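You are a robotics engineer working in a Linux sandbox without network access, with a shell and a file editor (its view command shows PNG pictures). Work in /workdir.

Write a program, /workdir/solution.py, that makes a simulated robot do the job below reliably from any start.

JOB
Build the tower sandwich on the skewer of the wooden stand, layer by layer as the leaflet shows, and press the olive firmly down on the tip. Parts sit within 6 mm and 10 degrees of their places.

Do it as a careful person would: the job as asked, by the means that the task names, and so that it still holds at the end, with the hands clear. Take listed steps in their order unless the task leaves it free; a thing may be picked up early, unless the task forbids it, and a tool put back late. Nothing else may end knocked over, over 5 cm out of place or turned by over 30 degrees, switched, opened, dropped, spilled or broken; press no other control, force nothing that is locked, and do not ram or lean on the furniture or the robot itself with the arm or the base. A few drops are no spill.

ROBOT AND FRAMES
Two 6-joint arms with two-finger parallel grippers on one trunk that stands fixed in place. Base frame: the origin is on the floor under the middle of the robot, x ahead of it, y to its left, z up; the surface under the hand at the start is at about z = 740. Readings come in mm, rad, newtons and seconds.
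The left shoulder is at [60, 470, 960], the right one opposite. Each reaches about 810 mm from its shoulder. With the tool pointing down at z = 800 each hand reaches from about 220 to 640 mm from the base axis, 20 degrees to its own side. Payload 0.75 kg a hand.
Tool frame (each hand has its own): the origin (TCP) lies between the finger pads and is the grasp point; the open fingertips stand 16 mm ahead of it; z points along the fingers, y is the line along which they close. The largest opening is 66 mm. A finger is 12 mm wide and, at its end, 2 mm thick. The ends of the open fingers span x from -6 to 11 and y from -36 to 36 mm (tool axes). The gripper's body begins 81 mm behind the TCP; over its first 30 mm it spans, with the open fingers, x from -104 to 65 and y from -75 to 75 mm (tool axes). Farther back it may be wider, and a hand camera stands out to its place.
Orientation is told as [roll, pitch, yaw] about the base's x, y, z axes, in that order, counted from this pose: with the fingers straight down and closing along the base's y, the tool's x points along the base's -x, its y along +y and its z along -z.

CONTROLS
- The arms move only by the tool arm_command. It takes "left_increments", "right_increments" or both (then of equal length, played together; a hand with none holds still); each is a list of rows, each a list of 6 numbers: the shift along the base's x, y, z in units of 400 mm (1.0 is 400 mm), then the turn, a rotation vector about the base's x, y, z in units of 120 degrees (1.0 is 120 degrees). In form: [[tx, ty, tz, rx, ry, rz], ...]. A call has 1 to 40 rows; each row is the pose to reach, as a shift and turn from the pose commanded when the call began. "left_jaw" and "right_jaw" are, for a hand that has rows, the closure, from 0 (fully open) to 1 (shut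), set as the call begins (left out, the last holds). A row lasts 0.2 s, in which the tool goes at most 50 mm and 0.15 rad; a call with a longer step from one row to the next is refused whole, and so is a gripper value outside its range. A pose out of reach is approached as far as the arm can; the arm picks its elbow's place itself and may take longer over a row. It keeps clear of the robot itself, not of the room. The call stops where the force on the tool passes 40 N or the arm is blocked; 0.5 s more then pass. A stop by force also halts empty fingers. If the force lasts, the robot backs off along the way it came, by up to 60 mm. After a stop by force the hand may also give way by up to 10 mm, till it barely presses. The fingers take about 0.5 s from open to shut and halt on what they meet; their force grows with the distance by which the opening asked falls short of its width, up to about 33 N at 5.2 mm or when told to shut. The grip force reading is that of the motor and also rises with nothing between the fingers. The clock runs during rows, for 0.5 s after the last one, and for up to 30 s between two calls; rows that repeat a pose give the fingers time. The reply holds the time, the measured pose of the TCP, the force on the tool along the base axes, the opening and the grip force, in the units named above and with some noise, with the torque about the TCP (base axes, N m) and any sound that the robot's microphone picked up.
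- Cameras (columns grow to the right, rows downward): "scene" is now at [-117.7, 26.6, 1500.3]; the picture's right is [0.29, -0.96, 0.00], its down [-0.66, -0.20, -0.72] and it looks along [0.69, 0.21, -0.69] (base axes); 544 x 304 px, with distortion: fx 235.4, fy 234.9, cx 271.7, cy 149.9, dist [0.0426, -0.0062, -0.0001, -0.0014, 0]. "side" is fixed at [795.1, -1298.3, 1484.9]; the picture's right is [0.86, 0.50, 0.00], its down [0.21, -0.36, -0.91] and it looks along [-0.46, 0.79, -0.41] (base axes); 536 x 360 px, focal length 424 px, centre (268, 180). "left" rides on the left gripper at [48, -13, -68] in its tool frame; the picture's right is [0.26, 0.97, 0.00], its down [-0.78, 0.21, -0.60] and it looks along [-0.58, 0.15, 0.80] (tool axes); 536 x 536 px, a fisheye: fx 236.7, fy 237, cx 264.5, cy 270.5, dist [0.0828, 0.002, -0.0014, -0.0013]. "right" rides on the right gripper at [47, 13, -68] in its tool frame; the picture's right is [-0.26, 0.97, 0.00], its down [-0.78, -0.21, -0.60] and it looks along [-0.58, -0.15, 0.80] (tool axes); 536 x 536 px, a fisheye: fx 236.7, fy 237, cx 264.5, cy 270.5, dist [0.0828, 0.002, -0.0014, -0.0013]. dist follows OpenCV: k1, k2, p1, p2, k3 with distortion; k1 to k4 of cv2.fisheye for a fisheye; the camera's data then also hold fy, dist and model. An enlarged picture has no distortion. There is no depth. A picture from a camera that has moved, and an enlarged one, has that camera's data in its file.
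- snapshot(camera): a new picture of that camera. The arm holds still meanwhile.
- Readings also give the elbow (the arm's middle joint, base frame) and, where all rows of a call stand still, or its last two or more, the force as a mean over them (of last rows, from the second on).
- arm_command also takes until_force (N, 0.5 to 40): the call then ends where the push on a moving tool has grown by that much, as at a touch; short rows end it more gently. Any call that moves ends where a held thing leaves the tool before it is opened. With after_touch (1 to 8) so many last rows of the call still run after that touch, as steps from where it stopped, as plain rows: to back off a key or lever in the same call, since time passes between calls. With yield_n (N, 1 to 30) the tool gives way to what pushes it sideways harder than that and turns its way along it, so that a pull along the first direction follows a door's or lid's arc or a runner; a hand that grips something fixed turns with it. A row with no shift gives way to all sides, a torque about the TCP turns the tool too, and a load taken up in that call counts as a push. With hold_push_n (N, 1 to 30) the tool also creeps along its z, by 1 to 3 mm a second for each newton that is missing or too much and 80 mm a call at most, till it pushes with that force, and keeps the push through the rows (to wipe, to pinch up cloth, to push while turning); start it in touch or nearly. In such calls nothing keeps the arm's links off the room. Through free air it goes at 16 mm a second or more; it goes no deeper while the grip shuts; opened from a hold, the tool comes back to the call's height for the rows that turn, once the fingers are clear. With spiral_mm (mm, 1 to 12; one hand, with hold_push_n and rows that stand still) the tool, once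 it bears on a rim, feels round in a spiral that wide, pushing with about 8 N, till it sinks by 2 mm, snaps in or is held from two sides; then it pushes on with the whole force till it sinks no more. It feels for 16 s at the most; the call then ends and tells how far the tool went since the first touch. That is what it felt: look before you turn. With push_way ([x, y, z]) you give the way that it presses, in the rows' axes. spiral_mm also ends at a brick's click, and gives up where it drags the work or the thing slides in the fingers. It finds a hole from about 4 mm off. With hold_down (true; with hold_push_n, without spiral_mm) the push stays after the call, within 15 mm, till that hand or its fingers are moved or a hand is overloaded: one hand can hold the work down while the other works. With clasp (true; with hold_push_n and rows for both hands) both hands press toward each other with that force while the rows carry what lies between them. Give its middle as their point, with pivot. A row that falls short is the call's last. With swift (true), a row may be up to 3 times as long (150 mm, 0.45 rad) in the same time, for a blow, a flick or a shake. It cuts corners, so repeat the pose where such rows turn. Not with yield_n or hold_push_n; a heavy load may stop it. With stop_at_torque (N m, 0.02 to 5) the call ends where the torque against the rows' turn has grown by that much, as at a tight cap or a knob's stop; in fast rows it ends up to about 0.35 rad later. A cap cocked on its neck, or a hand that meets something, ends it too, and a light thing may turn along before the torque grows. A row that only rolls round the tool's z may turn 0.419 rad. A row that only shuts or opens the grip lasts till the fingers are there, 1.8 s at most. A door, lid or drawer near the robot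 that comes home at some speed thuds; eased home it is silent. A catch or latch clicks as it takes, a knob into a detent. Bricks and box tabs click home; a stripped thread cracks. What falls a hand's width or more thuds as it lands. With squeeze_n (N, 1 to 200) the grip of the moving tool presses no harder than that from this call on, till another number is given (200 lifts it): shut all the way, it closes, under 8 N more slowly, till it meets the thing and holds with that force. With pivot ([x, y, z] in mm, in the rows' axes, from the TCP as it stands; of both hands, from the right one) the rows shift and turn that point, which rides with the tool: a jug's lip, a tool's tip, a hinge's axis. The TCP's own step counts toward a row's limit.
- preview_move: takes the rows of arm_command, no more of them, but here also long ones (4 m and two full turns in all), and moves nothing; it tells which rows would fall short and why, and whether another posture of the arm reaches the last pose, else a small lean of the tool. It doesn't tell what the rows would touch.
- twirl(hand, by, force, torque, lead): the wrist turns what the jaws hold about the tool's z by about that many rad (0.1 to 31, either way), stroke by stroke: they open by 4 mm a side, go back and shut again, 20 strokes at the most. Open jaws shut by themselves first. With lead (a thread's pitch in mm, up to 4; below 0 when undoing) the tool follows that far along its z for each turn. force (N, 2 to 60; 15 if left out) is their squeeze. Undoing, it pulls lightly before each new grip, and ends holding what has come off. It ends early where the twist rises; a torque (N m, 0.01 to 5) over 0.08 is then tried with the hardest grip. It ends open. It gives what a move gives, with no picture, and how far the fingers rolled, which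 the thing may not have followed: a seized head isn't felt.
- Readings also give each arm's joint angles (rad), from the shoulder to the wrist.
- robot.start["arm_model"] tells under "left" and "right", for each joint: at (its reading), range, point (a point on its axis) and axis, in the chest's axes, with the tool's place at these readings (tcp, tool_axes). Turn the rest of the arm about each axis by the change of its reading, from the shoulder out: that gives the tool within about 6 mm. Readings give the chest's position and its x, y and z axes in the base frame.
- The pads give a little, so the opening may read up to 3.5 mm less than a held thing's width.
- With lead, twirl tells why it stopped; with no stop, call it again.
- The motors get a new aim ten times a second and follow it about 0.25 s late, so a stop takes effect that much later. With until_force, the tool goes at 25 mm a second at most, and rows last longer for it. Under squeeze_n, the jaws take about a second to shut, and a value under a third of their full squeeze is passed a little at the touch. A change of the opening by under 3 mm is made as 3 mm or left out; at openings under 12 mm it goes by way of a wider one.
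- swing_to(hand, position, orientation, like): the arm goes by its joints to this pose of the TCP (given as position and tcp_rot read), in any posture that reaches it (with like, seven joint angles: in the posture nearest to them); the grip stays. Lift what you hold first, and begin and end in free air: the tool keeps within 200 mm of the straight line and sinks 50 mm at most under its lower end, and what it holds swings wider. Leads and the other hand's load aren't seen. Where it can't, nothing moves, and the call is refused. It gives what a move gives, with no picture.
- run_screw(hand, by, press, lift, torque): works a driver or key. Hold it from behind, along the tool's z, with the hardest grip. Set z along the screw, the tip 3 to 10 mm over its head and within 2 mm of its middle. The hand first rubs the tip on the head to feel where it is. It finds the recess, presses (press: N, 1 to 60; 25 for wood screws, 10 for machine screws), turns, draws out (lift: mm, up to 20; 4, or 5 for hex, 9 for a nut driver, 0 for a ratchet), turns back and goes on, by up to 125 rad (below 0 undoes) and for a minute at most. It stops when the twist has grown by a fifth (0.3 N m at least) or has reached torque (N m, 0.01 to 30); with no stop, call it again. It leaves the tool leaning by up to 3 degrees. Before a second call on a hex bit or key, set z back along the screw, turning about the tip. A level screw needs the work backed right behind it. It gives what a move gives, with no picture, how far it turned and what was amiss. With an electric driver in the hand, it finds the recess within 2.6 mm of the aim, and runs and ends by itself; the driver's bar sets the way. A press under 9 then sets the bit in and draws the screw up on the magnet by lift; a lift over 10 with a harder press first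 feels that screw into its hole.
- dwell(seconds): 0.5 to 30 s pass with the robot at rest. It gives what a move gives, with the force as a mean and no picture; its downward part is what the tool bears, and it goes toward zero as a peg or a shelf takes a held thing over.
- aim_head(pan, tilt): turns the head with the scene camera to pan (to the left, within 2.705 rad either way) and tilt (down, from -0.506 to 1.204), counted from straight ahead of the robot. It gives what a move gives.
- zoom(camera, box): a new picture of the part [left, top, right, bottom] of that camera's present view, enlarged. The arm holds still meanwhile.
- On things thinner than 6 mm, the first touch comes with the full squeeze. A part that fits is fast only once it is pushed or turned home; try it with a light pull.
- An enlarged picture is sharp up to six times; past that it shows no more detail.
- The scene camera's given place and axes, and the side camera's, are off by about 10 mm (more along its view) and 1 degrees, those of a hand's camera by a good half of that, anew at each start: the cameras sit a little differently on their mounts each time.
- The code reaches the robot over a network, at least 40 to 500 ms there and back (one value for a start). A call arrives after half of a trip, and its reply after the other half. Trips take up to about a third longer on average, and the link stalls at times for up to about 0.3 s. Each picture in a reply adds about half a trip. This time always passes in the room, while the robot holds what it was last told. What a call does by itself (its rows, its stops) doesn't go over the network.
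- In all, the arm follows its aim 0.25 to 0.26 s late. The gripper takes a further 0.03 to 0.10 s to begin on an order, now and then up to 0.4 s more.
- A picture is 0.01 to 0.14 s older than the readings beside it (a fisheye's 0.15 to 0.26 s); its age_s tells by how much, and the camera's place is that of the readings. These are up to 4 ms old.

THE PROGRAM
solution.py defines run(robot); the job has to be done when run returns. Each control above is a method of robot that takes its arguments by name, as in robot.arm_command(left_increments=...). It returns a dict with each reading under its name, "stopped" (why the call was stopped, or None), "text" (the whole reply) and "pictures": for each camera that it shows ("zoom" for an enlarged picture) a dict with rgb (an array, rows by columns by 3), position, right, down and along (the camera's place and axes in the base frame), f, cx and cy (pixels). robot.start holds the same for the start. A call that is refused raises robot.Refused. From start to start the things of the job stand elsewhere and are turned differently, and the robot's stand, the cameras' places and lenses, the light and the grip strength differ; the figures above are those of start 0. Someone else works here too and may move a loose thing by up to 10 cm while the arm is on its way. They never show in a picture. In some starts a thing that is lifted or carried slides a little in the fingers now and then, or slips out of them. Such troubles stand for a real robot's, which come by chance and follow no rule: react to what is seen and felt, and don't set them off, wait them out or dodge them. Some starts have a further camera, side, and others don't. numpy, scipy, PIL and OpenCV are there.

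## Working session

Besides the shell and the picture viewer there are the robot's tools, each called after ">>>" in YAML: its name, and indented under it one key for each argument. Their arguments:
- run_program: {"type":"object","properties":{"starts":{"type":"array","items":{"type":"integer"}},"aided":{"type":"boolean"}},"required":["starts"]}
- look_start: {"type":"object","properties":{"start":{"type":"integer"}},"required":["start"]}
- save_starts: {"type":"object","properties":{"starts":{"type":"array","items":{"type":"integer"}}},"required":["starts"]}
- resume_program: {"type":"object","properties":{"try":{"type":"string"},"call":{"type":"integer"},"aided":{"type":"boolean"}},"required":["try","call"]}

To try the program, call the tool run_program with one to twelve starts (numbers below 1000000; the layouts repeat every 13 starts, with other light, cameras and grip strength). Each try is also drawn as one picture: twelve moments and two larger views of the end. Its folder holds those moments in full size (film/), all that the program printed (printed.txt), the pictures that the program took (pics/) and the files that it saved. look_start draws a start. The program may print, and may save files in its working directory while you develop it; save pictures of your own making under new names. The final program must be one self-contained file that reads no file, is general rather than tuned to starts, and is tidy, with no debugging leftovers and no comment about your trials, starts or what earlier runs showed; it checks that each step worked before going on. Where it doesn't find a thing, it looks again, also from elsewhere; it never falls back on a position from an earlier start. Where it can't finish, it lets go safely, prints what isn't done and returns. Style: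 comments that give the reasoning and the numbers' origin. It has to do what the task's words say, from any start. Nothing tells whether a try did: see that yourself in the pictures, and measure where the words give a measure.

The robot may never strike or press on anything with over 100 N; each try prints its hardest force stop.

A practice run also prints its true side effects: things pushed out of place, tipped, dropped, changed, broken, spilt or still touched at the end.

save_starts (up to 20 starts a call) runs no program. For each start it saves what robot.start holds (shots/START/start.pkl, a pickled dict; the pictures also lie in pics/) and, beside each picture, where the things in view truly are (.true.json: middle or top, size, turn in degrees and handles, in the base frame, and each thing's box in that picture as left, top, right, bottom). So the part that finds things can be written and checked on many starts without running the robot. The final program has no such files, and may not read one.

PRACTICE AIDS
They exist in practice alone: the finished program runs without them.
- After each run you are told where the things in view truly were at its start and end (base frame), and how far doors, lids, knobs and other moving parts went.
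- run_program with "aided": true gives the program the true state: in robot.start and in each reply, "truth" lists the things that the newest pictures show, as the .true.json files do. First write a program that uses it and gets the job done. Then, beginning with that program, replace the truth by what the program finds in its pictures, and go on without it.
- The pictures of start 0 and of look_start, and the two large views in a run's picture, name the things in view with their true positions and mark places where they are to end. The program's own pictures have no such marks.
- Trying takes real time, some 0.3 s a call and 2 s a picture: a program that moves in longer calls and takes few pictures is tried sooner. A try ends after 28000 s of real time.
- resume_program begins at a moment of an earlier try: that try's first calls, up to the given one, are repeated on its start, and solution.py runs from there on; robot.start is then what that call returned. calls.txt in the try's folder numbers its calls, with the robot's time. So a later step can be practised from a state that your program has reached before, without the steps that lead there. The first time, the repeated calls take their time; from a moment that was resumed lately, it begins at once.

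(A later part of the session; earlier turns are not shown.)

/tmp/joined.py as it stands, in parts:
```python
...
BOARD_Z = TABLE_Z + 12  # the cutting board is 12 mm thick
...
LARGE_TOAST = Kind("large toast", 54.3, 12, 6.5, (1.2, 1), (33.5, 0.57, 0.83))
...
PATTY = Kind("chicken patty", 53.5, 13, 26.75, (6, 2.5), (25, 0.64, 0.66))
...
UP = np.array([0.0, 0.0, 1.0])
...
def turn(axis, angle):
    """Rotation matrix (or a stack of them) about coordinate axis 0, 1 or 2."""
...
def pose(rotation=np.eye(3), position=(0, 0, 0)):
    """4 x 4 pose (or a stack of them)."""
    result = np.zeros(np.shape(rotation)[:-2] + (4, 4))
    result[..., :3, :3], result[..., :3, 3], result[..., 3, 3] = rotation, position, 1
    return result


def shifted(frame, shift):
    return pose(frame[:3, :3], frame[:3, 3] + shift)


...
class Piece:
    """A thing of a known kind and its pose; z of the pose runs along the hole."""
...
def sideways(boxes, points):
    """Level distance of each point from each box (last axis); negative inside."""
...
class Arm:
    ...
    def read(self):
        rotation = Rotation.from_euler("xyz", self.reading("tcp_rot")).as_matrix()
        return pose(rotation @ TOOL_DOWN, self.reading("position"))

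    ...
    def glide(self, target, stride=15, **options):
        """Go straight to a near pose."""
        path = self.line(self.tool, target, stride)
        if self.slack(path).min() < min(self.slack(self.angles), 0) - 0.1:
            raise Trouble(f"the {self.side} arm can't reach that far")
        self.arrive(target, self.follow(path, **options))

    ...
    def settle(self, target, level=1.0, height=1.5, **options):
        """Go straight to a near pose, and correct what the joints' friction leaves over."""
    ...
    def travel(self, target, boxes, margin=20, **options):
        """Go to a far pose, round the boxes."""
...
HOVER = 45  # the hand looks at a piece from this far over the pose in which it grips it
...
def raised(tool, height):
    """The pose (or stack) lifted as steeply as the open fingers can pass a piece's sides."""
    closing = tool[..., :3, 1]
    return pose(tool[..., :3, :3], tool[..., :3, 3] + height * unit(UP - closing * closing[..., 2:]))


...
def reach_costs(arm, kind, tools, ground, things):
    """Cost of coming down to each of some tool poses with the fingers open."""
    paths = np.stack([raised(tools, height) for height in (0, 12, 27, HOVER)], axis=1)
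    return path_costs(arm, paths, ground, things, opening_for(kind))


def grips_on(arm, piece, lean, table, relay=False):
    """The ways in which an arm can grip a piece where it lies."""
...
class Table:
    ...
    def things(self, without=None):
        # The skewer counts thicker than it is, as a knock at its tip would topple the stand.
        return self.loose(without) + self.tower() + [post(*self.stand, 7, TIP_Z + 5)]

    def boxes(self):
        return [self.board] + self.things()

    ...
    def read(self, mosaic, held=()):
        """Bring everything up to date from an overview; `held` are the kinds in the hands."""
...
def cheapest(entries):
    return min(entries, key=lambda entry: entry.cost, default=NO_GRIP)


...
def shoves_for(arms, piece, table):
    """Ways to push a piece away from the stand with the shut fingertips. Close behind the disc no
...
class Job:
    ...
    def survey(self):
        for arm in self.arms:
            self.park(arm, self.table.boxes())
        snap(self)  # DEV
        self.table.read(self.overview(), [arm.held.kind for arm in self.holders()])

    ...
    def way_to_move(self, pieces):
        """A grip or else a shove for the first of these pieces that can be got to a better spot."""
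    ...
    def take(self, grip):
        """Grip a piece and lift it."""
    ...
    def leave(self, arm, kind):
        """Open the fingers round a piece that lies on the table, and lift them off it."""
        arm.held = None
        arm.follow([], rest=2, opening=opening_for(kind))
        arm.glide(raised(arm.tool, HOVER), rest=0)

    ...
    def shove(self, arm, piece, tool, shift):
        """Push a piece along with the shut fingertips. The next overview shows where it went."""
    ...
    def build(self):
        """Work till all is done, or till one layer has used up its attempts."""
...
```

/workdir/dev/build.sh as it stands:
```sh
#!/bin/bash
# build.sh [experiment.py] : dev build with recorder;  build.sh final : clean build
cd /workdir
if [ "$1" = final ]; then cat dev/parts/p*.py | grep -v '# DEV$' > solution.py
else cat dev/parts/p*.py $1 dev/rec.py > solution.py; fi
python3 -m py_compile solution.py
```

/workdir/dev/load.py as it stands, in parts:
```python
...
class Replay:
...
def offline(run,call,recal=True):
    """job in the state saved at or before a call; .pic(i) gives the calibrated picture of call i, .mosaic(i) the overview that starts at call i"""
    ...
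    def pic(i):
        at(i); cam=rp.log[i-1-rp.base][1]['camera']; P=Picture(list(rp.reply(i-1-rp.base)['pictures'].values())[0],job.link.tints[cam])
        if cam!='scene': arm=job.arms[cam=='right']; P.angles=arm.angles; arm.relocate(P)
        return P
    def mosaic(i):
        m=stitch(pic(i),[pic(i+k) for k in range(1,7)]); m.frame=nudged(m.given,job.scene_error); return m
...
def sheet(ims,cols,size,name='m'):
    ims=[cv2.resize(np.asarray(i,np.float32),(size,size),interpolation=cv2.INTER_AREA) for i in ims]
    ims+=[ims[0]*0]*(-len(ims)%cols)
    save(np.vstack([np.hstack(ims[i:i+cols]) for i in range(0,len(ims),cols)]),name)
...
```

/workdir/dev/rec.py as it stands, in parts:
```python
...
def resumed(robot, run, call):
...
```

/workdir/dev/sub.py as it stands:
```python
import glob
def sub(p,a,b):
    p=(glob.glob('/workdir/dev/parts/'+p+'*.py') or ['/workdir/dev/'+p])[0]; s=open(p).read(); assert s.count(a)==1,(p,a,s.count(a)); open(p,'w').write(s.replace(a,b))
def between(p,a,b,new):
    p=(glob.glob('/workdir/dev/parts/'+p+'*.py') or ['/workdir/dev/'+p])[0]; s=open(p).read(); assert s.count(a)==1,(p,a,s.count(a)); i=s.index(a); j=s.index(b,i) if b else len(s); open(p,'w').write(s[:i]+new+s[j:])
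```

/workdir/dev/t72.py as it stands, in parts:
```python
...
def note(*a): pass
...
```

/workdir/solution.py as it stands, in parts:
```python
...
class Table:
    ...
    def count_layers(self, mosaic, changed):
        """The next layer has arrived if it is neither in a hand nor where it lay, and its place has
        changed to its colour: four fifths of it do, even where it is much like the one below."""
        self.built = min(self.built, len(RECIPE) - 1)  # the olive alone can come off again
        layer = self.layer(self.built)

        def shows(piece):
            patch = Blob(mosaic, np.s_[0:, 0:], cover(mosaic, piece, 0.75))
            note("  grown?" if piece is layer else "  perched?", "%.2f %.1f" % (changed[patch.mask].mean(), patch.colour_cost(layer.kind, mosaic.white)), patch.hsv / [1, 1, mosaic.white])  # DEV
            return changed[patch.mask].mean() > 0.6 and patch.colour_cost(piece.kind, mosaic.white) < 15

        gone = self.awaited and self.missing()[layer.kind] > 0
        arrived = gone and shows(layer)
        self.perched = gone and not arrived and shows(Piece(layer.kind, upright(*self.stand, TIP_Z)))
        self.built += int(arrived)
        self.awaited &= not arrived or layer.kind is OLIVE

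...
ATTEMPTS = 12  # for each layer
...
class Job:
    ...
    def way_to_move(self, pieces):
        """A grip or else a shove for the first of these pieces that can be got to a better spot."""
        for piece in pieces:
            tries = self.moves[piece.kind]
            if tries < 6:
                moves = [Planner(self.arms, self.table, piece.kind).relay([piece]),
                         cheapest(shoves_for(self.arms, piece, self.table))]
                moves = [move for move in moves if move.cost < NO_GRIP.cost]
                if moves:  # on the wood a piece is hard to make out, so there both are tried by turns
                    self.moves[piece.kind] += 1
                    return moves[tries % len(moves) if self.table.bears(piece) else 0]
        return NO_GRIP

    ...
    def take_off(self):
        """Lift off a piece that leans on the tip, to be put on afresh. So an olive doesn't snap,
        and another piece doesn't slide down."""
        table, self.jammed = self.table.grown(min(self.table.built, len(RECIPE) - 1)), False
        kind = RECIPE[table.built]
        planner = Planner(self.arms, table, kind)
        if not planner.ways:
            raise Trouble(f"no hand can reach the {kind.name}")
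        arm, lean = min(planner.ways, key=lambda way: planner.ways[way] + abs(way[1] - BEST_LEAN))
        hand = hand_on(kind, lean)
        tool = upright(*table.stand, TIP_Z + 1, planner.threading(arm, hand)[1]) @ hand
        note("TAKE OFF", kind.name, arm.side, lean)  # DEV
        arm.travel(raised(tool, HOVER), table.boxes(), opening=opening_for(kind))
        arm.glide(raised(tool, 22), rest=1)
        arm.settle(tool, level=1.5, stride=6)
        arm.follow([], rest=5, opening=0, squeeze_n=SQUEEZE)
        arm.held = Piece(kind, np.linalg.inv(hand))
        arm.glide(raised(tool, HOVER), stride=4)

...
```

```bash
cd /workdir && cut -c1-190 runs/049_start810/log.txt | sed 's/<run_path>.//' | head -70; cat > /tmp/v.py <<'E'
exec(open('/workdir/dev/load.py').read())
job=offline('048_start810',943)
ims=[job.pic(i).rgb for i in (886,896,941,942)]
sheet(ims,2,500)
E
python3 /tmp/v.py
```

```text
 877   grown? 1.00 0.2 [13.93  0.58  0.62]
 877 table 16 [439.01  48.23] 89.2 3 []
 877 SHOVE small toast at (531, 32, 774) right [28.86 34.53  0.  ] cost 17.5 [ 0.39  0.84 -0.39] [505.37  -4.35 799.63]
 882   shove [ 0.25 -0.26 -0.54] [-10.4, -6.7, 7.6]
 883   shove [ 0.49 -0.94 -1.22] [-10.6, -8.9, 5.9]
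 885   shove [ 0.06  1.69 -0.49] [-2.6, -2.1, -3.8]
 886   shove [ 0.08 -1.05  1.27] [-11.1, -11.4, 6.5]
 895 table 16 [439.01  48.21] 89.2 2 ['small toast']
 897   found small toast at (534, 34, 769) tilt 1.57
 898 Trouble: no small toast lies where it can be gripped < advance:2147 add_layer:2121 choose:1875
 905 table 16 [439.01  48.21] 89.2 2 ['small toast']
 907   found small toast at (543, 27, 766) tilt 0.45
 908 LAYER 17 small toast at (543, 27, 766) tilt 0.45 left lean -0.66 cost 6.5 heading 136 
 910   merged
 910   locate [-9.07  6.95  2.86] [ 1.   -0.06  0.  ] 1.43
 911   merged
 911   locate [-0.11  0.06 -0.  ] [ 1.   -0.06  0.  ] 1.52
 911 Trouble: the small toast can't be gripped as planned < advance:2147 add_layer:2128 take:1915
 919 table 16 [439.    48.22] 89.2 3 []
 919 Trouble: no small toast lies where it can be gripped < advance:2147 add_layer:2121 choose:1875
 926 table 16 [439.01  48.22] 89.2 2 ['small toast']
 928   found small toast at (579, -34, 758) tilt 0.00
 929 LAYER 17 small toast at (579, -34, 758) tilt 0.00 right lean -0.7 cost 1.0 heading -149 
 932 Trouble: the small toast isn't where it should be < advance:2147 add_layer:2128 take:1911 locate:1886 outline_of:661 best_blob:653
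 941 table 16 [439.    48.23] 89.2 2 ['small toast']
 943   found small toast at (535, 34, 769) tilt 1.57
 944 Trouble: no small toast lies where it can be gripped < advance:2147 add_layer:2121 choose:1875
 951 table 16 [439.01  48.23] 89.2 2 ['small toast']
 953   found small toast at (534, 35, 769) tilt 1.41
 954 SHOVE small toast at (534, 35, 769) right [27.61 35.54  0.  ] cost 18.9 [ 0.33  0.78 -0.54] [511.8    1.77 791.97]
 959   shove [ 1.47  0.07 -0.05] [11.2, 7.1, -8.4]
 961   shove [0.37 1.21 0.2 ] [-8.9, -7.7, 5.9]
 964   shove [1.26 1.01 0.63] [10.4, 8.2, -5.9]
 966   shove [-0.62  0.73 -0.15] [-11.9, -10.6, 6.9]
 975 table 16 [439.    48.24] 89.2 2 ['small toast']
 977   found small toast at (553, 19, 758) tilt 0.00
 978 LAYER 17 small toast at (553, 19, 758) tilt 0.00 right lean -0.7 cost 10.1 heading -111 
 980   merged
 980   locate [-6.71 15.58 -0.  ] [-0.  0.  1.] 2.85
 981   locate [-0.06  2.21  0.01] [-0. -0.  1.] 3.17
 981 Trouble: the small toast doesn't lie as it seemed to < advance:2147 add_layer:2128 take:1911 locate:1898
 989 table 16 [439.    48.23] 89.2 2 ['small toast']
 991   found small toast at (546, 26, 758) tilt 0.00
 992 Trouble: no small toast lies where it can be gripped < advance:2147 add_layer:2121 choose:1875
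 999 table 16 [439.01  48.23] 89.2 2 ['small toast']
1003   found small toast at (600, 53, 758) tilt 0.00
1004 LAYER 17 small toast at (600, 53, 758) tilt 0.00 left lean -0.7 cost 1.1 heading 111 
1006 Trouble: the small toast isn't where it should be < advance:2147 add_layer:2128 take:1911 locate:1886 outline_of:661 best_blob:653
1014 table 16 [439.    48.21] 89.2 2 ['small toast']
1016   found small toast at (551, 42, 766) tilt 0.40
1017 Trouble: no small toast lies where it can be gripped < advance:2147 add_layer:2121 choose:1875
1024 table 16 [439.01  48.21] 89.2 2 ['small toast']
1028   found small toast at (557, 37, 772) tilt 1.57
1029 LAYER 17 small toast at (557, 37, 772) tilt 1.57 right lean -0.7 cost 8.8 heading -41 RELAY
1031   merged
1031   locate [-24.28 -24.18   2.84] [-0.4   0.85  0.35] 2.98
1032   locate [16.08 21.86 -5.71] [-0.36  0.93  0.  ] 2.95
1033   locate [-0.31  0.57 -0.  ] [-0.45  0.89  0.  ] 3.23
1033 Trouble: the small toast doesn't lie as it seemed to < advance:2147 add_layer:2125 take:1911 locate:1898
1041 table 16 [439.01  48.23] 89.2 2 ['small toast']
1043   found small toast at (555, 18, 758) tilt 0.00
1044 LAYER 17 small toast at (555, 18, 758) tilt 0.00 right lean -0.75 cost 5.4 heading -102 
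1046   merged
1046   locate [-8.31 16.96 -0.  ] [-0.  0.  1.] 2.94
1047   locate [0.31 1.27 0.  ] [-0. -0.  1.] 3.36
1047 Trouble: the small toast doesn't lie as it seemed to < advance:2147 add_layer:2128 take:1911 locate:1898
```

View /workdir/dev/out/m.png

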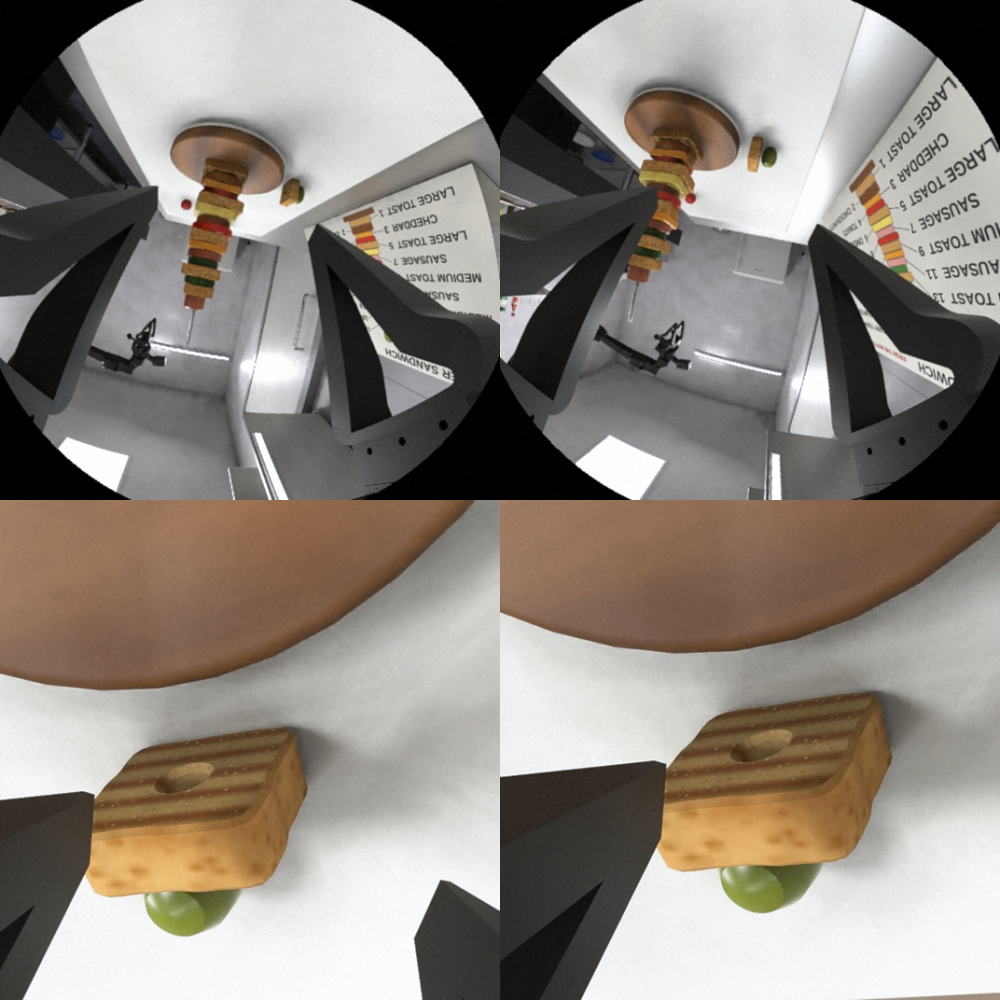

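```bash
cd /workdir && python3 - <<'E'
import pickle
d=pickle.load(open(f'/workdir/runs/047_start801/state.pkl','rb'))
print([(s['call'],s['layers']) for s in d['states']][-8:])
d=pickle.load(open(f'/workdir/runs/047_start801/state.pkl','rb'))
print([(s['call'],s['layers']) for s in d['states']][:5])
E
cat > dev/exp_res.py <<'E'


def run(robot):
    job = resumed(robot, "047_start801", 131)
    job.prepare = lambda *a: None
    job.survey()
    T = job.table
    for kind, spot in ((LARGE_TOAST, (400, 215)), (PATTY, (340, -60))):
        ps = [p for p in T.pieces if p.kind is kind]
        for p in ps:
            grips = [g for g in grips_on(job.arms[0], p, -0.7, T, True)]
            if not grips: continue
            g = cheapest(grips); job.take(g); arm = g.arm
            hand = np.linalg.inv(arm.held.frame); best = (np.inf, None)
            spots = [(x, y) for x in range(330, 560, 20) for y in range(-100, 500, 20) if sideways(T.things(), np.array([x, y, 760.])).min() > 45]
            for x, y in spots:
                for s in (1, -1):
                    frames = pose(turn(2, np.arange(36) * np.pi / 18), np.array([x, y, BOARD_Z + kind.width / 2 + 0.5])) @ pose(turn(1, s * np.pi / 2))
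                    c = reach_costs(arm, kind, frames @ hand, [T.board], T.things())
                    if c.min() < best[0]: best = (c.min(), frames[c.argmin()])
                if best[0] < 0.3: break
            f = best[1]; note("EDGE", kind.name, best[0], f[:3, 3], f[:3, 2])
            arm.travel(raised(f @ hand, HOVER), T.boxes()); arm.settle(raised(f @ hand, 10), level=3, height=3); arm.settle(f @ hand, level=3, stride=3)
            T.pieces.append(Piece(kind, f)); job.leave(arm, kind)
            break
        job.survey()
    # only the piece on its edge may serve
    add = job.add_layer
    def limited():
        if job.table.built >= 2: raise KeyboardInterrupt
        if job.table.built == 0:
            ps = [p for p in T.pieces if p.kind is LARGE_TOAST and p.tilt > 1]
            if ps:
                m = job.way_to_move(ps); note("forced", type(m).__name__, m.cost)
                if isinstance(m, Shove): return job.shove(m.arm, m.piece, m.tool, m.shift)
        add()
    job.add_layer = limited
    try: print(job.build())
    except KeyboardInterrupt: print("enough")
E
dev/build.sh dev/exp_res.py
```

```text
[(560, 12), (591, 13), (620, 14), (651, 15), (681, 16), (712, 17), (741, 18), (760, 19)]
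[(131, 0), (169, 0), (204, 1), (236, 2), (269, 3)]
```

>>> resume_program:
  try: "047_start801"
  call: 131

```text
start 801: the program ran to its end; ended at 636 s after 227 calls; force stops 0; side effects: tower patty is still touched; picture: runs/050_start801/film.png
truly, at the start (base frame, mm): wooden skewer stand middle [442.0, 95.0, 874.0], turned 166.0 degrees; large toast square middle [601.0, 332.0, 758.0], turned -90.0 degrees; chicken patty middle [620.0, 197.0, 758.0], turned -179.0 degrees; cheddar square middle [465.0, -167.0, 756.0], turned 30.0 degrees; tomato round middle [651.0, -316.0, 756.0], turned 68.0 degrees; large toast square middle [531.0, 503.0, 758.0], turned -43.0 degrees; omelette square middle [506.0, 238.0, 757.0], turned -91.0 degrees; sausage round middle [505.0, -296.0, 757.0], turned 1.0 degrees; tomato round middle [636.0, -170.0, 756.0], turned -11.0 degrees; medium toast square middle [345.0, 360.0, 758.0], turned 78.0 degrees; cheddar square middle [606.0, 84.0, 756.0], turned 64.0 degrees; sausage round middle [562.0, -189.0, 757.0], turned -75.0 degrees; cucumber round middle [431.0, -257.0, 756.0], turned 0.0 degrees; medium toast square middle [432.0, 519.0, 758.0], turned -93.0 degrees; cucumber round middle [380.0, -318.0, 756.0], turned -138.0 degrees; small toast square middle [345.0, 479.0, 758.0], turned -87.0 degrees
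truly, at the end (base frame, mm): wooden skewer stand middle [442.0, 95.0, 874.0], turned 166.0 degrees; large toast square middle [305.0, -96.0, 746.0], turned -7.0 degrees; chicken patty middle [138.0, -107.0, 67.0], turned -167.0 degrees; cheddar square middle [465.0, -167.0, 756.0], turned 30.0 degrees; tomato round middle [651.0, -316.0, 756.0], turned 68.0 degrees; large toast square middle [440.0, 96.0, 778.0], turned -103.0 degrees; omelette square middle [506.0, 238.0, 757.0], turned -91.0 degrees; sausage round middle [505.0, -296.0, 757.0], turned 1.0 degrees; tomato round middle [636.0, -170.0, 756.0], turned -11.0 degrees; medium toast square middle [345.0, 360.0, 758.0], turned 78.0 degrees; cheddar square middle [606.0, 84.0, 756.0], turned 64.0 degrees; sausage round middle [562.0, -189.0, 757.0], turned -75.0 degrees; cucumber round middle [431.0, -257.0, 756.0], turned 0.0 degrees; medium toast square middle [432.0, 519.0, 758.0], turned -93.0 degrees; cucumber round middle [380.0, -318.0, 756.0], turned -138.0 degrees; small toast square middle [345.0, 479.0, 758.0], turned -87.0 degrees
Layer 2: the chicken patty doesn't lie as it seemed to.
Layer 2: the chicken patty doesn't lie as it seemed to.
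Layer 2: the chicken patty doesn't lie as it seemed to.
Layer 2: the chicken patty doesn't lie as it seemed to.
Layer 2: the chicken patty doesn't lie as it seemed to.
Layer 2: the chicken patty doesn't lie as it seemed to.
Layer 2: the chicken patty doesn't lie as it seemed to.
Layer 2: the chicken patty doesn't lie as it seemed to.
Layer 2: the chicken patty doesn't lie as it seemed to.
Layer 2: the chicken patty doesn't lie as it seemed to.
Layer 2: the chicken patty doesn't lie as it seemed to.
Layer 2: the chicken patty doesn't lie as it seemed to.
Layer 2: the chicken patty doesn't lie as it seemed to.
False
real 313 s {'snapshot': 11, 'zoom': 70, 'arm_command': 183} cpu 50 MB 419
```

```bash
cd /workdir && cut -c1-170 runs/050_start801/log.txt | sed 's/<run_path>.//' | head -60; cat > /tmp/v.py <<'E'
exec(open('/workdir/dev/load.py').read())
import re
job=offline('050_start801',300)
cs=[int(l.split()[0]) for l in open('/workdir/runs/050_start801/log.txt') if ' table ' in l]
ims=[job.mosaic(c-6).rgb[330:700,640:1010] for c in cs[2:6]]
ls=[int(l.split()[0]) for l in open('/workdir/runs/050_start801/log.txt') if '  locate ' in l]
ims+=[job.pic(c).rgb for c in ls[3:7]]
sheet(ims,4,330)
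E
python3 /tmp/v.py
```

```text
 138 table 0 [443.42  91.58] 165.7 19 []
 140   locate [ 0.2   0.18 -0.01] [-0.  0.  1.] 0.43
 144   at grip [-0.56  0.26 -0.5  -0.05 -0.09 -0.1 ]
 146 EDGE large toast 2.5509305800700177e-05 [ 330.   -100.    779.65] [-0.87  0.5   0.  ]
 160 table 0 [443.41  91.58] 165.7 19 []
 162   locate [0.41 0.14 0.03] [ 0. -0.  1.] 0.42
 167   at grip [-0.2   0.22 -0.28  0.02 -0.12 -0.24]
 169 EDGE chicken patty 0.0 [330.   -20.   779.25] [0.34 0.94 0.  ]
 175   [heard: thud]
 184 table 0 [443.42  91.58] 165.7 19 []
 191 table 0 [443.41  91.58] 165.7 19 []
 191 forced Grip 6.151423086170886
 191 LAYER 1 large toast at (538, 498, 758) tilt 0.00 left lean -0.75 cost 0.2 heading 136 
 193   locate [-0.09 -0.33 -0.02] [-0.  0.  1.] 0.35
 196   at grip [ 0.1   0.79 -0.37  0.22 -0.3  -0.28]
 199   held [-0.15  0.85] 0.60 swing 1.2 0.79 width 46.1 4.2
 201   tip [-0.1  0.8] 0.65 heading 76 cost 0.0
 203   held [-0.15 -0.35] 0.61 swing -0.0 0.00 width 46.1 4.5
 208   through [0.95 0.48 0.57]
 209   held [ 0.15 -0.05] 0.62 swing -0.0 0.00 width 46.1 4.3
 214   down [-0.85  0.42 -0.09] [-7.0, 4.5, 5.4] 46.0
 226   grown? 0.98 0.2 [34.83  0.53  0.85]
 226 table 1 [443.38  91.6 ] 165.7 18 []
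 226 LAYER 2 chicken patty at (330, -20, 779) tilt 1.57 left lean -0.7 cost 6.1 heading -110 RELAY
 228   locate [-21.75 -62.54 -27.68] [-0.24  0.03  0.97] 2.79
 229   locate [-0.02  0.3   0.03] [-0.24  0.04  0.97] 3.66
 229 Trouble: the chicken patty doesn't lie as it seemed to < advance:2147 limited:2222 add_layer:2125 take:1911 locate:1898
 237   found chicken patty at (302, -97, 747) tilt 0.00
 237 table 1 [443.39  91.6 ] 165.7 18 []
 237 LAYER 2 chicken patty at (302, -97, 747) tilt 0.00 right lean -0.3 cost 8.6 heading -7 RELAY
 239   merged
 239   locate [ 1.98 -0.86  4.59] [-0.22  0.    0.98] 3.79
 239     both [ 1.27 -0.8   4.53] [-0.22  0.    0.98] 2.82
 239 Trouble: the chicken patty doesn't lie as it seemed to < advance:2147 limited:2222 add_layer:2125 take:1911 locate:1898
 247   found chicken patty at (302, -97, 747) tilt 0.00
 247 table 1 [443.39  91.62] 165.7 18 []
 247 LAYER 2 chicken patty at (302, -97, 747) tilt 0.00 right lean 0 cost 9.6 heading 174 RELAY
 250   merged
 250   locate [ 4.33 -2.87  4.83] [-0.23  0.01  0.97] 4.22
 251   locate [ 0.46 -0.15  0.04] [-0.23  0.01  0.97] 4.24
 251 Trouble: the chicken patty doesn't lie as it seemed to < advance:2147 limited:2222 add_layer:2125 take:1911 locate:1898
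 260   found chicken patty at (302, -97, 747) tilt 0.00
 260 table 1 [443.37  91.61] 165.7 18 []
 260 LAYER 2 chicken patty at (302, -97, 747) tilt 0.00 right lean -0.3 cost 10.6 heading -7 RELAY
 262   locate [ 1.47 -1.11  4.56] [-0.22  0.    0.98] 3.77
 262     both [ 0.73 -1.02  4.49] [-0.21  0.    0.98] 2.78
 262 Trouble: the chicken patty doesn't lie as it seemed to < advance:2147 limited:2222 add_layer:2125 take:1911 locate:1898
 270   found chicken patty at (302, -97, 747) tilt 0.00
 270 table 1 [443.4   91.61] 165.7 18 []
 270 LAYER 2 chicken patty at (302, -97, 747) tilt 0.00 right lean 0.3 cost 10.8 heading -8 RELAY
 272   locate [-2.51  0.11  4.23] [-0.2   0.    0.98] 3.65
 272     both [-2.3   0.07  4.24] [-0.2   0.    0.98] 2.64
 272 Trouble: the chicken patty doesn't lie as it seemed to < advance:2147 limited:2222 add_layer:2125 take:1911 locate:1898
 280   found chicken patty at (302, -97, 747) tilt 0.00
 280 table 1 [443.39  91.63] 165.7 18 []
 280 LAYER 2 chicken patty at (302, -97, 747) tilt 0.00 right lean 0 cost 11.6 heading 175 RELAY
 283   merged
 283   locate [ 4.53 -2.83  4.86] [-0.23  0.01  0.97] 4.22
 284   locate [ 1.69 -0.34  0.18] [-0.24  0.01  0.97] 4.23
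 284 Trouble: the chicken patty doesn't lie as it seemed to < advance:2147 limited:2222 add_layer:2125 take:1911 locate:1898
```

View /workdir/dev/out/m.png

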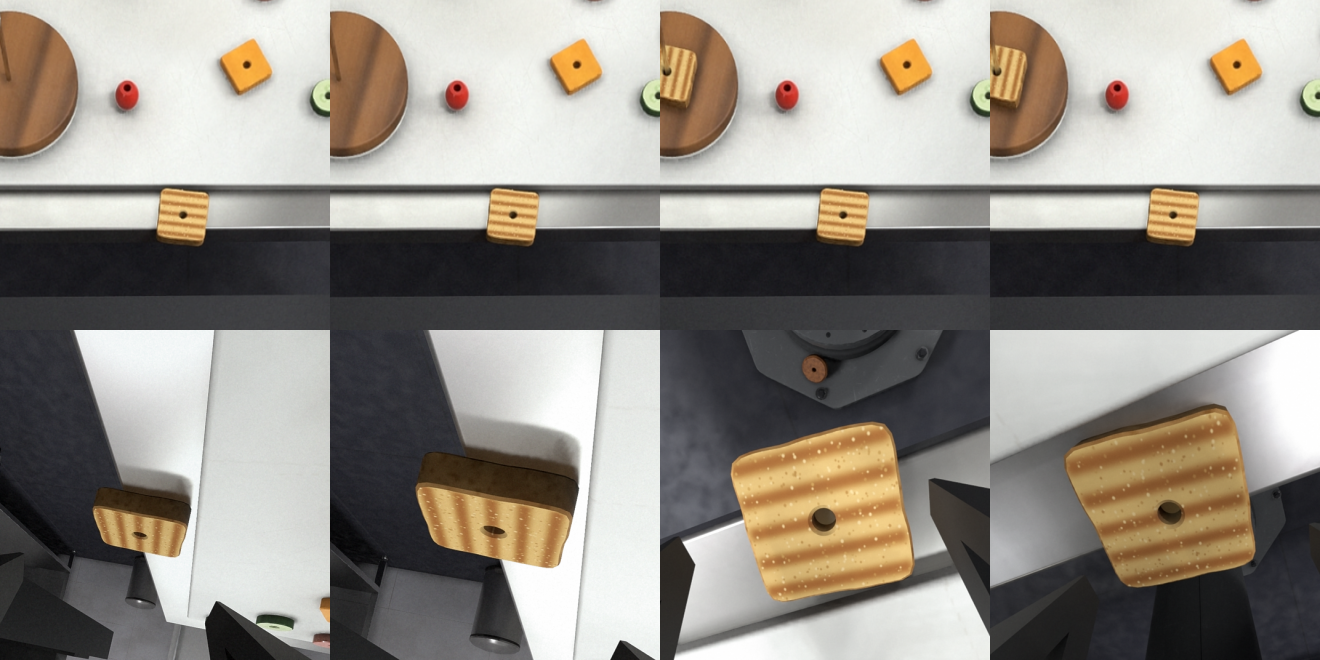

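```bash
cd /workdir && python3 - <<'E'
s=open('dev/exp_res.py').read()
s=s.replace("if sideways(T.things(), np.array([x, y, 760.])).min() > 45]","if sideways(T.things(), np.array([x, y, 760.])).min() > 42 and sideways([T.board], np.array([x, y, 760.]))[0] < -60]")
s=s.replace("range(330, 560, 20) for y in range(-100, 500, 20)","range(380, 640, 10) for y in range(-100, 500, 10)")
s=s.replace("m = job.way_to_move(ps);","m = cheapest(shoves_for(job.arms, ps[0], T));")
s=s.replace("T.pieces.append(Piece(kind, f)); job.leave(arm, kind)","job.leave(arm, kind); arm.glide(shifted(arm.tool, 60 * UP))")
open('dev/exp_res.py','w').write(s)
E
dev/build.sh dev/exp_res.py
```

```text
(no output)
```

>>> resume_program:
  try: "047_start801"
  call: 131

```text
start 801: the program ran to its end; ended at 538 s after 161 calls; force stops 0; side effects: none; picture: runs/051_start801/film.png
truly, at the start (base frame, mm): wooden skewer stand middle [442.0, 95.0, 874.0], turned 166.0 degrees; large toast square middle [601.0, 332.0, 758.0], turned -90.0 degrees; chicken patty middle [620.0, 197.0, 758.0], turned -179.0 degrees; cheddar square middle [465.0, -167.0, 756.0], turned 30.0 degrees; tomato round middle [651.0, -316.0, 756.0], turned 68.0 degrees; large toast square middle [531.0, 503.0, 758.0], turned -43.0 degrees; omelette square middle [506.0, 238.0, 757.0], turned -91.0 degrees; sausage round middle [505.0, -296.0, 757.0], turned 1.0 degrees; tomato round middle [636.0, -170.0, 756.0], turned -11.0 degrees; medium toast square middle [345.0, 360.0, 758.0], turned 78.0 degrees; cheddar square middle [606.0, 84.0, 756.0], turned 64.0 degrees; sausage round middle [562.0, -189.0, 757.0], turned -75.0 degrees; cucumber round middle [431.0, -257.0, 756.0], turned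 0.0 degrees; medium toast square middle [432.0, 519.0, 758.0], turned -93.0 degrees; cucumber round middle [380.0, -318.0, 756.0], turned -138.0 degrees; small toast square middle [345.0, 479.0, 758.0], turned -87.0 degrees
truly, at the end (base frame, mm): wooden skewer stand middle [442.0, 95.0, 874.0], turned 166.0 degrees; large toast square middle [431.0, -115.0, 758.0], turned 150.0 degrees; chicken patty middle [441.0, 97.0, 791.0], turned 57.0 degrees; cheddar square middle [465.0, -167.0, 756.0], turned 30.0 degrees; tomato round middle [651.0, -316.0, 756.0], turned 68.0 degrees; large toast square middle [443.0, 95.0, 778.0], turned -14.0 degrees; omelette square middle [506.0, 238.0, 757.0], turned -91.0 degrees; sausage round middle [505.0, -296.0, 757.0], turned 1.0 degrees; tomato round middle [636.0, -170.0, 756.0], turned -11.0 degrees; medium toast square middle [345.0, 360.0, 758.0], turned 78.0 degrees; cheddar square middle [606.0, 84.0, 756.0], turned 64.0 degrees; sausage round middle [562.0, -189.0, 757.0], turned -75.0 degrees; cucumber round middle [431.0, -257.0, 756.0], turned 0.0 degrees; medium toast square middle [432.0, 519.0, 758.0], turned -93.0 degrees; cucumber round middle [380.0, -318.0, 756.0], turned -138.0 degrees; small toast square middle [345.0, 479.0, 758.0], turned -87.0 degrees
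enough
real 185 s {'snapshot': 5, 'zoom': 31, 'arm_command': 131} cpu 19 MB 425
```

```bash
cd /workdir && cut -c1-170 runs/051_start801/log.txt | sed 's/<run_path>.//' | grep -v "held\|through\|down \[" | head -50
```

```text
 138 table 0 [443.4   91.58] 165.7 19 []
 140   locate [ 0.25  0.2  -0.01] [-0.  0.  1.] 0.42
 143   at grip [-0.6   0.54 -1.41 -0.04  0.09 -0.04]
 145 EDGE large toast 0.12338391171449939 [ 400.   -100.    779.65] [-0.87  0.5   0.  ]
 160   found large toast at (400, -101, 779) tilt 1.57
 160 table 0 [443.4  91.6] 165.7 19 []
 162   locate [0.45 0.04 0.03] [ 0. -0.  1.] 0.44
 164   at grip [ 0.91  0.21 -0.71  0.11  0.11  0.5 ]
 166 EDGE chicken patty 0.0 [410.   210.   779.25] [-1.  0.  0.]
 180   found chicken patty at (409, 209, 779) tilt 1.57
 180 table 0 [443.41  91.59] 165.7 19 []
 187 table 0 [443.39  91.59] 165.7 19 []
 187 forced Shove 9.374534853698282
 191   shove [-0.47  1.09 -0.97] [-4.3, 10.4, 7.2]
 192   shove [ 1.33  0.7  -1.  ] [-6.1, 12.1, 5.9]
 193   shove [ 0.36 -0.03 -1.16] [-5.8, 12.8, 6.1]
 194   shove [-0.27  0.78 -0.69] [-6.7, 13.9, 4.4]
 203   found large toast at (430, -118, 758) tilt 0.00
 203 table 0 [443.4   91.59] 165.7 19 []
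 203 LAYER 1 large toast at (538, 498, 758) tilt 0.00 left lean -0.75 cost 0.2 heading 136 
 205   locate [-0.17 -0.25 -0.  ] [-0.  0.  1.] 0.35
 208   at grip [ 1.01 -0.71  0.62 -0.19 -0.29 -0.12]
 215   tip [ 0.35 -0.4 ] 0.47 heading 166 cost 0.0
 238   grown? 0.97 0.4 [34.47  0.53  0.88]
 238 table 1 [443.41  91.58] 165.7 18 []
 238 LAYER 2 chicken patty at (409, 209, 779) tilt 1.57 left lean -0.7 cost 6.1 heading 177 RELAY
 240   locate [0.5  0.5  0.03] [ 1.    0.03 -0.  ] 0.99
 240     both [0.31 0.47 0.03] [1.   0.02 0.  ] 0.77
 242   at grip [-0.19  0.53  1.03 -0.15 -0.16  0.  ]
 244   set down at [415.22 225.   758.5 ] 30
 257   found chicken patty at (414, 224, 759) tilt 0.00
 257 table 1 [443.42  91.58] 165.7 18 []
 257 LAYER 2 chicken patty at (414, 224, 759) tilt 0.00 left lean -0.75 cost 0.2 heading -167 
 260   locate [ 0.54 -0.14  0.02] [ 0. -0.  1.] 0.38
 260     both [ 0.5  -0.12  0.01] [ 0. -0.  1.] 0.22
 262   at grip [ 0.12  0.51 -0.19 -0.15 -0.12 -0.05]
 267   tip [ 0.05 -0.4 ] 0.63 heading 168 cost 0.0
 292   grown? 0.96 0.3 [23.65  0.59  0.65]
 292 table 2 [443.41  91.59] 165.7 17 []
```

```bash
cd /workdir && python3 - <<'E'
exec(open('dev/sub.py').read())
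sub('p8','''        """The next layer has arrived if it is neither in a hand nor where it lay, and its place has
        changed to its colour: four fifths of it do, even where it is much like the one below."""
''','''        """A piece that was brought over the tip has arrived if the hand is empty and the layer's place
        has taken on its colour. Even on a layer much like it, four fifths of that place change."""
''')
sub('pa','''        """Lift off a piece that leans on the tip, to be put on afresh. So an olive doesn't snap,
        and another piece doesn't slide down."""
''','''        """Lift off a piece that has jammed aslant on the tip, so that it can be put on afresh."""
''')
sub('pa','''            if tries < 6:
''','''            if tries < ATTEMPTS / 2:  # the other half is left for the layer itself
''')
E
dev/build.sh final; cp -r dev/parts dev/parts_c12
python3 dev/unused.py; awk 'length>104' solution.py; wc -l solution.py; grep -n -i "DEV\|note(\|open(\|pickle\|truth\|start [0-9]\|trial\|earlier run\|TODO" solution.py; python3 -m pyflakes solution.py 2>&1 | head; sed -n '/^# -* geometry/,/^# -* pictures/p' solution.py | head -140
```

```text
unused run
undefined []
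            move = self.way_to_move(piece for piece in sorted(apart, key=apart.get) if apart[piece] < 100)
2157 solution.py
python3.13: No module named pyflakes
# ---------------------------------------------------------------- geometry

UP = np.array([0.0, 0.0, 1.0])
TOOL_DOWN = np.diag([-1.0, 1.0, -1.0])  # the tool's axes at roll = pitch = yaw = 0


def turn(axis, angle):
    """Rotation matrix (or a stack of them) about coordinate axis 0, 1 or 2."""
    angle = np.asarray(angle, float)
    i, j = (axis + 1) % 3, (axis + 2) % 3
    matrix = np.zeros(angle.shape + (3, 3))
    matrix[..., axis, axis] = 1
    matrix[..., i, i] = matrix[..., j, j] = np.cos(angle)
    matrix[..., j, i] = np.sin(angle)
    matrix[..., i, j] = -np.sin(angle)
    return matrix


def from_rotvec(vector):
    return cv2.Rodrigues(np.array(vector, float))[0]


def to_rotvec(matrix):
    return Rotation.from_matrix(matrix).as_rotvec()


def pose(rotation=np.eye(3), position=(0, 0, 0)):
    """4 x 4 pose (or a stack of them)."""
    result = np.zeros(np.shape(rotation)[:-2] + (4, 4))
    result[..., :3, :3], result[..., :3, 3], result[..., 3, 3] = rotation, position, 1
    return result


def shifted(frame, shift):
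    return pose(frame[:3, :3], frame[:3, 3] + shift)


def nudged(frame, step):
    """The pose after a shift step[:3] and a turn step[3:] about its own origin."""
    return pose(from_rotvec(step[3:6]) @ frame[:3, :3], frame[:3, 3] + step[:3])


def gap(start, end):
    """The step for nudged() that leads from one pose to another."""
    return np.r_[end[:3, 3] - start[:3, 3], to_rotvec(end[:3, :3] @ start[:3, :3].T)]


def place(frame, points):
    """Points given in a frame (or a stack of frames), in the frame's parent."""
    return points @ np.swapaxes(frame[..., :3, :3], -1, -2) + frame[..., None, :3, 3]


def unit(vectors):
    return vectors / np.linalg.norm(vectors, axis=-1, keepdims=True)


def angle_between(a, b):
    return np.arccos(np.clip(np.sum(unit(a) * unit(b), axis=-1), -1, 1))


def leaning(yaw, lean):
    """Tool axes with the fingers leaning from straight down toward the heading yaw."""
    return turn(2, yaw) @ turn(1, -lean) @ TOOL_DOWN


class Chain:
    """One arm's kinematics, with sizes and ranges taken from robot.start["arm_model"].

    Its own six angles: heading, upper arm's rise, elbow's bend, forearm's roll,
    wrist's bend, hand's roll. The last three axes meet, so the inverse is closed.
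    """

    AXES = (2, 1, 1, 0, 1, 0)
    SENSE = np.array([1, -1, 1, 1, 1, 1])
    READINGS = [0, 1, 3, 4, 5, 6]  # the third of the seven readings is a fixed joint
    LINK_TO_TOOL = np.array([[0.0, 0, 1], [0, 1, 0], [-1, 0, 0]])

    def __init__(self, model, chest):
        points = np.array(model["point"])[[1, 3, 5]] + chest
        tcp = np.array(model["tcp"]) + chest
        self.shoulder = points[0]
        self.lengths = np.linalg.norm(np.diff(np.vstack([points, tcp]), axis=0), axis=1)
        at = np.array(model["at"])[self.READINGS]
        angles = self.inverse(pose(np.array(model["tool_axes"]).T, tcp))
        given_axes = np.array(model["axis"])[self.READINGS]
        self.sign = np.sign(np.sum(self.links(angles)[2] * given_axes, axis=1))
        self.zero = angles - self.sign * at
        ranges = np.array(model["range"])[self.READINGS]
        self.low, self.high = np.sort(self.zero + self.sign * ranges.T, axis=0)

    def from_readings(self, readings):
        return self.zero + self.sign * np.array(readings)[self.READINGS]

    def links(self, angles):
        """Tool pose, a point on each joint's axis, and the axes; angles may be a stack."""
        rotation, point, points, axes = np.eye(3), self.shoulder, [], []
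        reach = (0, self.lengths[0], self.lengths[1], 0, 0, self.lengths[2])
        for joint, axis in enumerate(self.AXES):
            rotation = rotation @ turn(axis, self.SENSE[joint] * angles[..., joint])
            axes.append(self.SENSE[joint] * rotation[..., axis])
            points.append(np.broadcast_to(point, axes[-1].shape))
            point = point + reach[joint] * rotation[..., 0]
        return pose(rotation @ self.LINK_TO_TOOL, point), np.stack(points, -2), np.stack(axes, -2)

    def forward(self, angles):
        return self.links(angles)[0]

    def inverse(self, tool):
        """Elbow-up angles with the wrist bent downward; NaN where out of reach."""
        upper, fore, hand = self.lengths
        wrist = tool[..., :3, 3] - hand * tool[..., :3, 2] - self.shoulder
        span = np.linalg.norm(wrist, axis=-1)
        cosine = (span ** 2 - upper ** 2 - fore ** 2) / (2 * upper * fore)
        bend = np.arccos(np.where(np.abs(cosine) <= 1, cosine, np.nan))
        heading = np.arctan2(wrist[..., 1], wrist[..., 0])
        rise = (np.arcsin(wrist[..., 2] / span)
                + np.arctan2(fore * np.sin(bend), upper + fore * np.cos(bend)))
        forearm = turn(2, heading) @ turn(1, bend - rise)
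        rest = np.swapaxes(forearm, -1, -2) @ tool[..., :3, :3] @ self.LINK_TO_TOOL.T
        return np.stack([heading, rise, bend, np.arctan2(rest[..., 1, 0], -rest[..., 2, 0]),
                         np.arccos(np.clip(rest[..., 0, 0], -1, 1)),
                         np.arctan2(rest[..., 0, 1], rest[..., 0, 2])], axis=-1)

    def levers(self, angles):
        """Lever (m) of the hand's weight about each joint, which makes it sag."""
        tool, points, axes = self.links(angles)
        middle = (tool[..., :3, 3] + points[..., 5, :]) / 2
        return np.sum(axes * np.cross(middle[..., None, :] - points, -UP), axis=-1) / 1000


# ---------------------------------------------------------------- pictures
```

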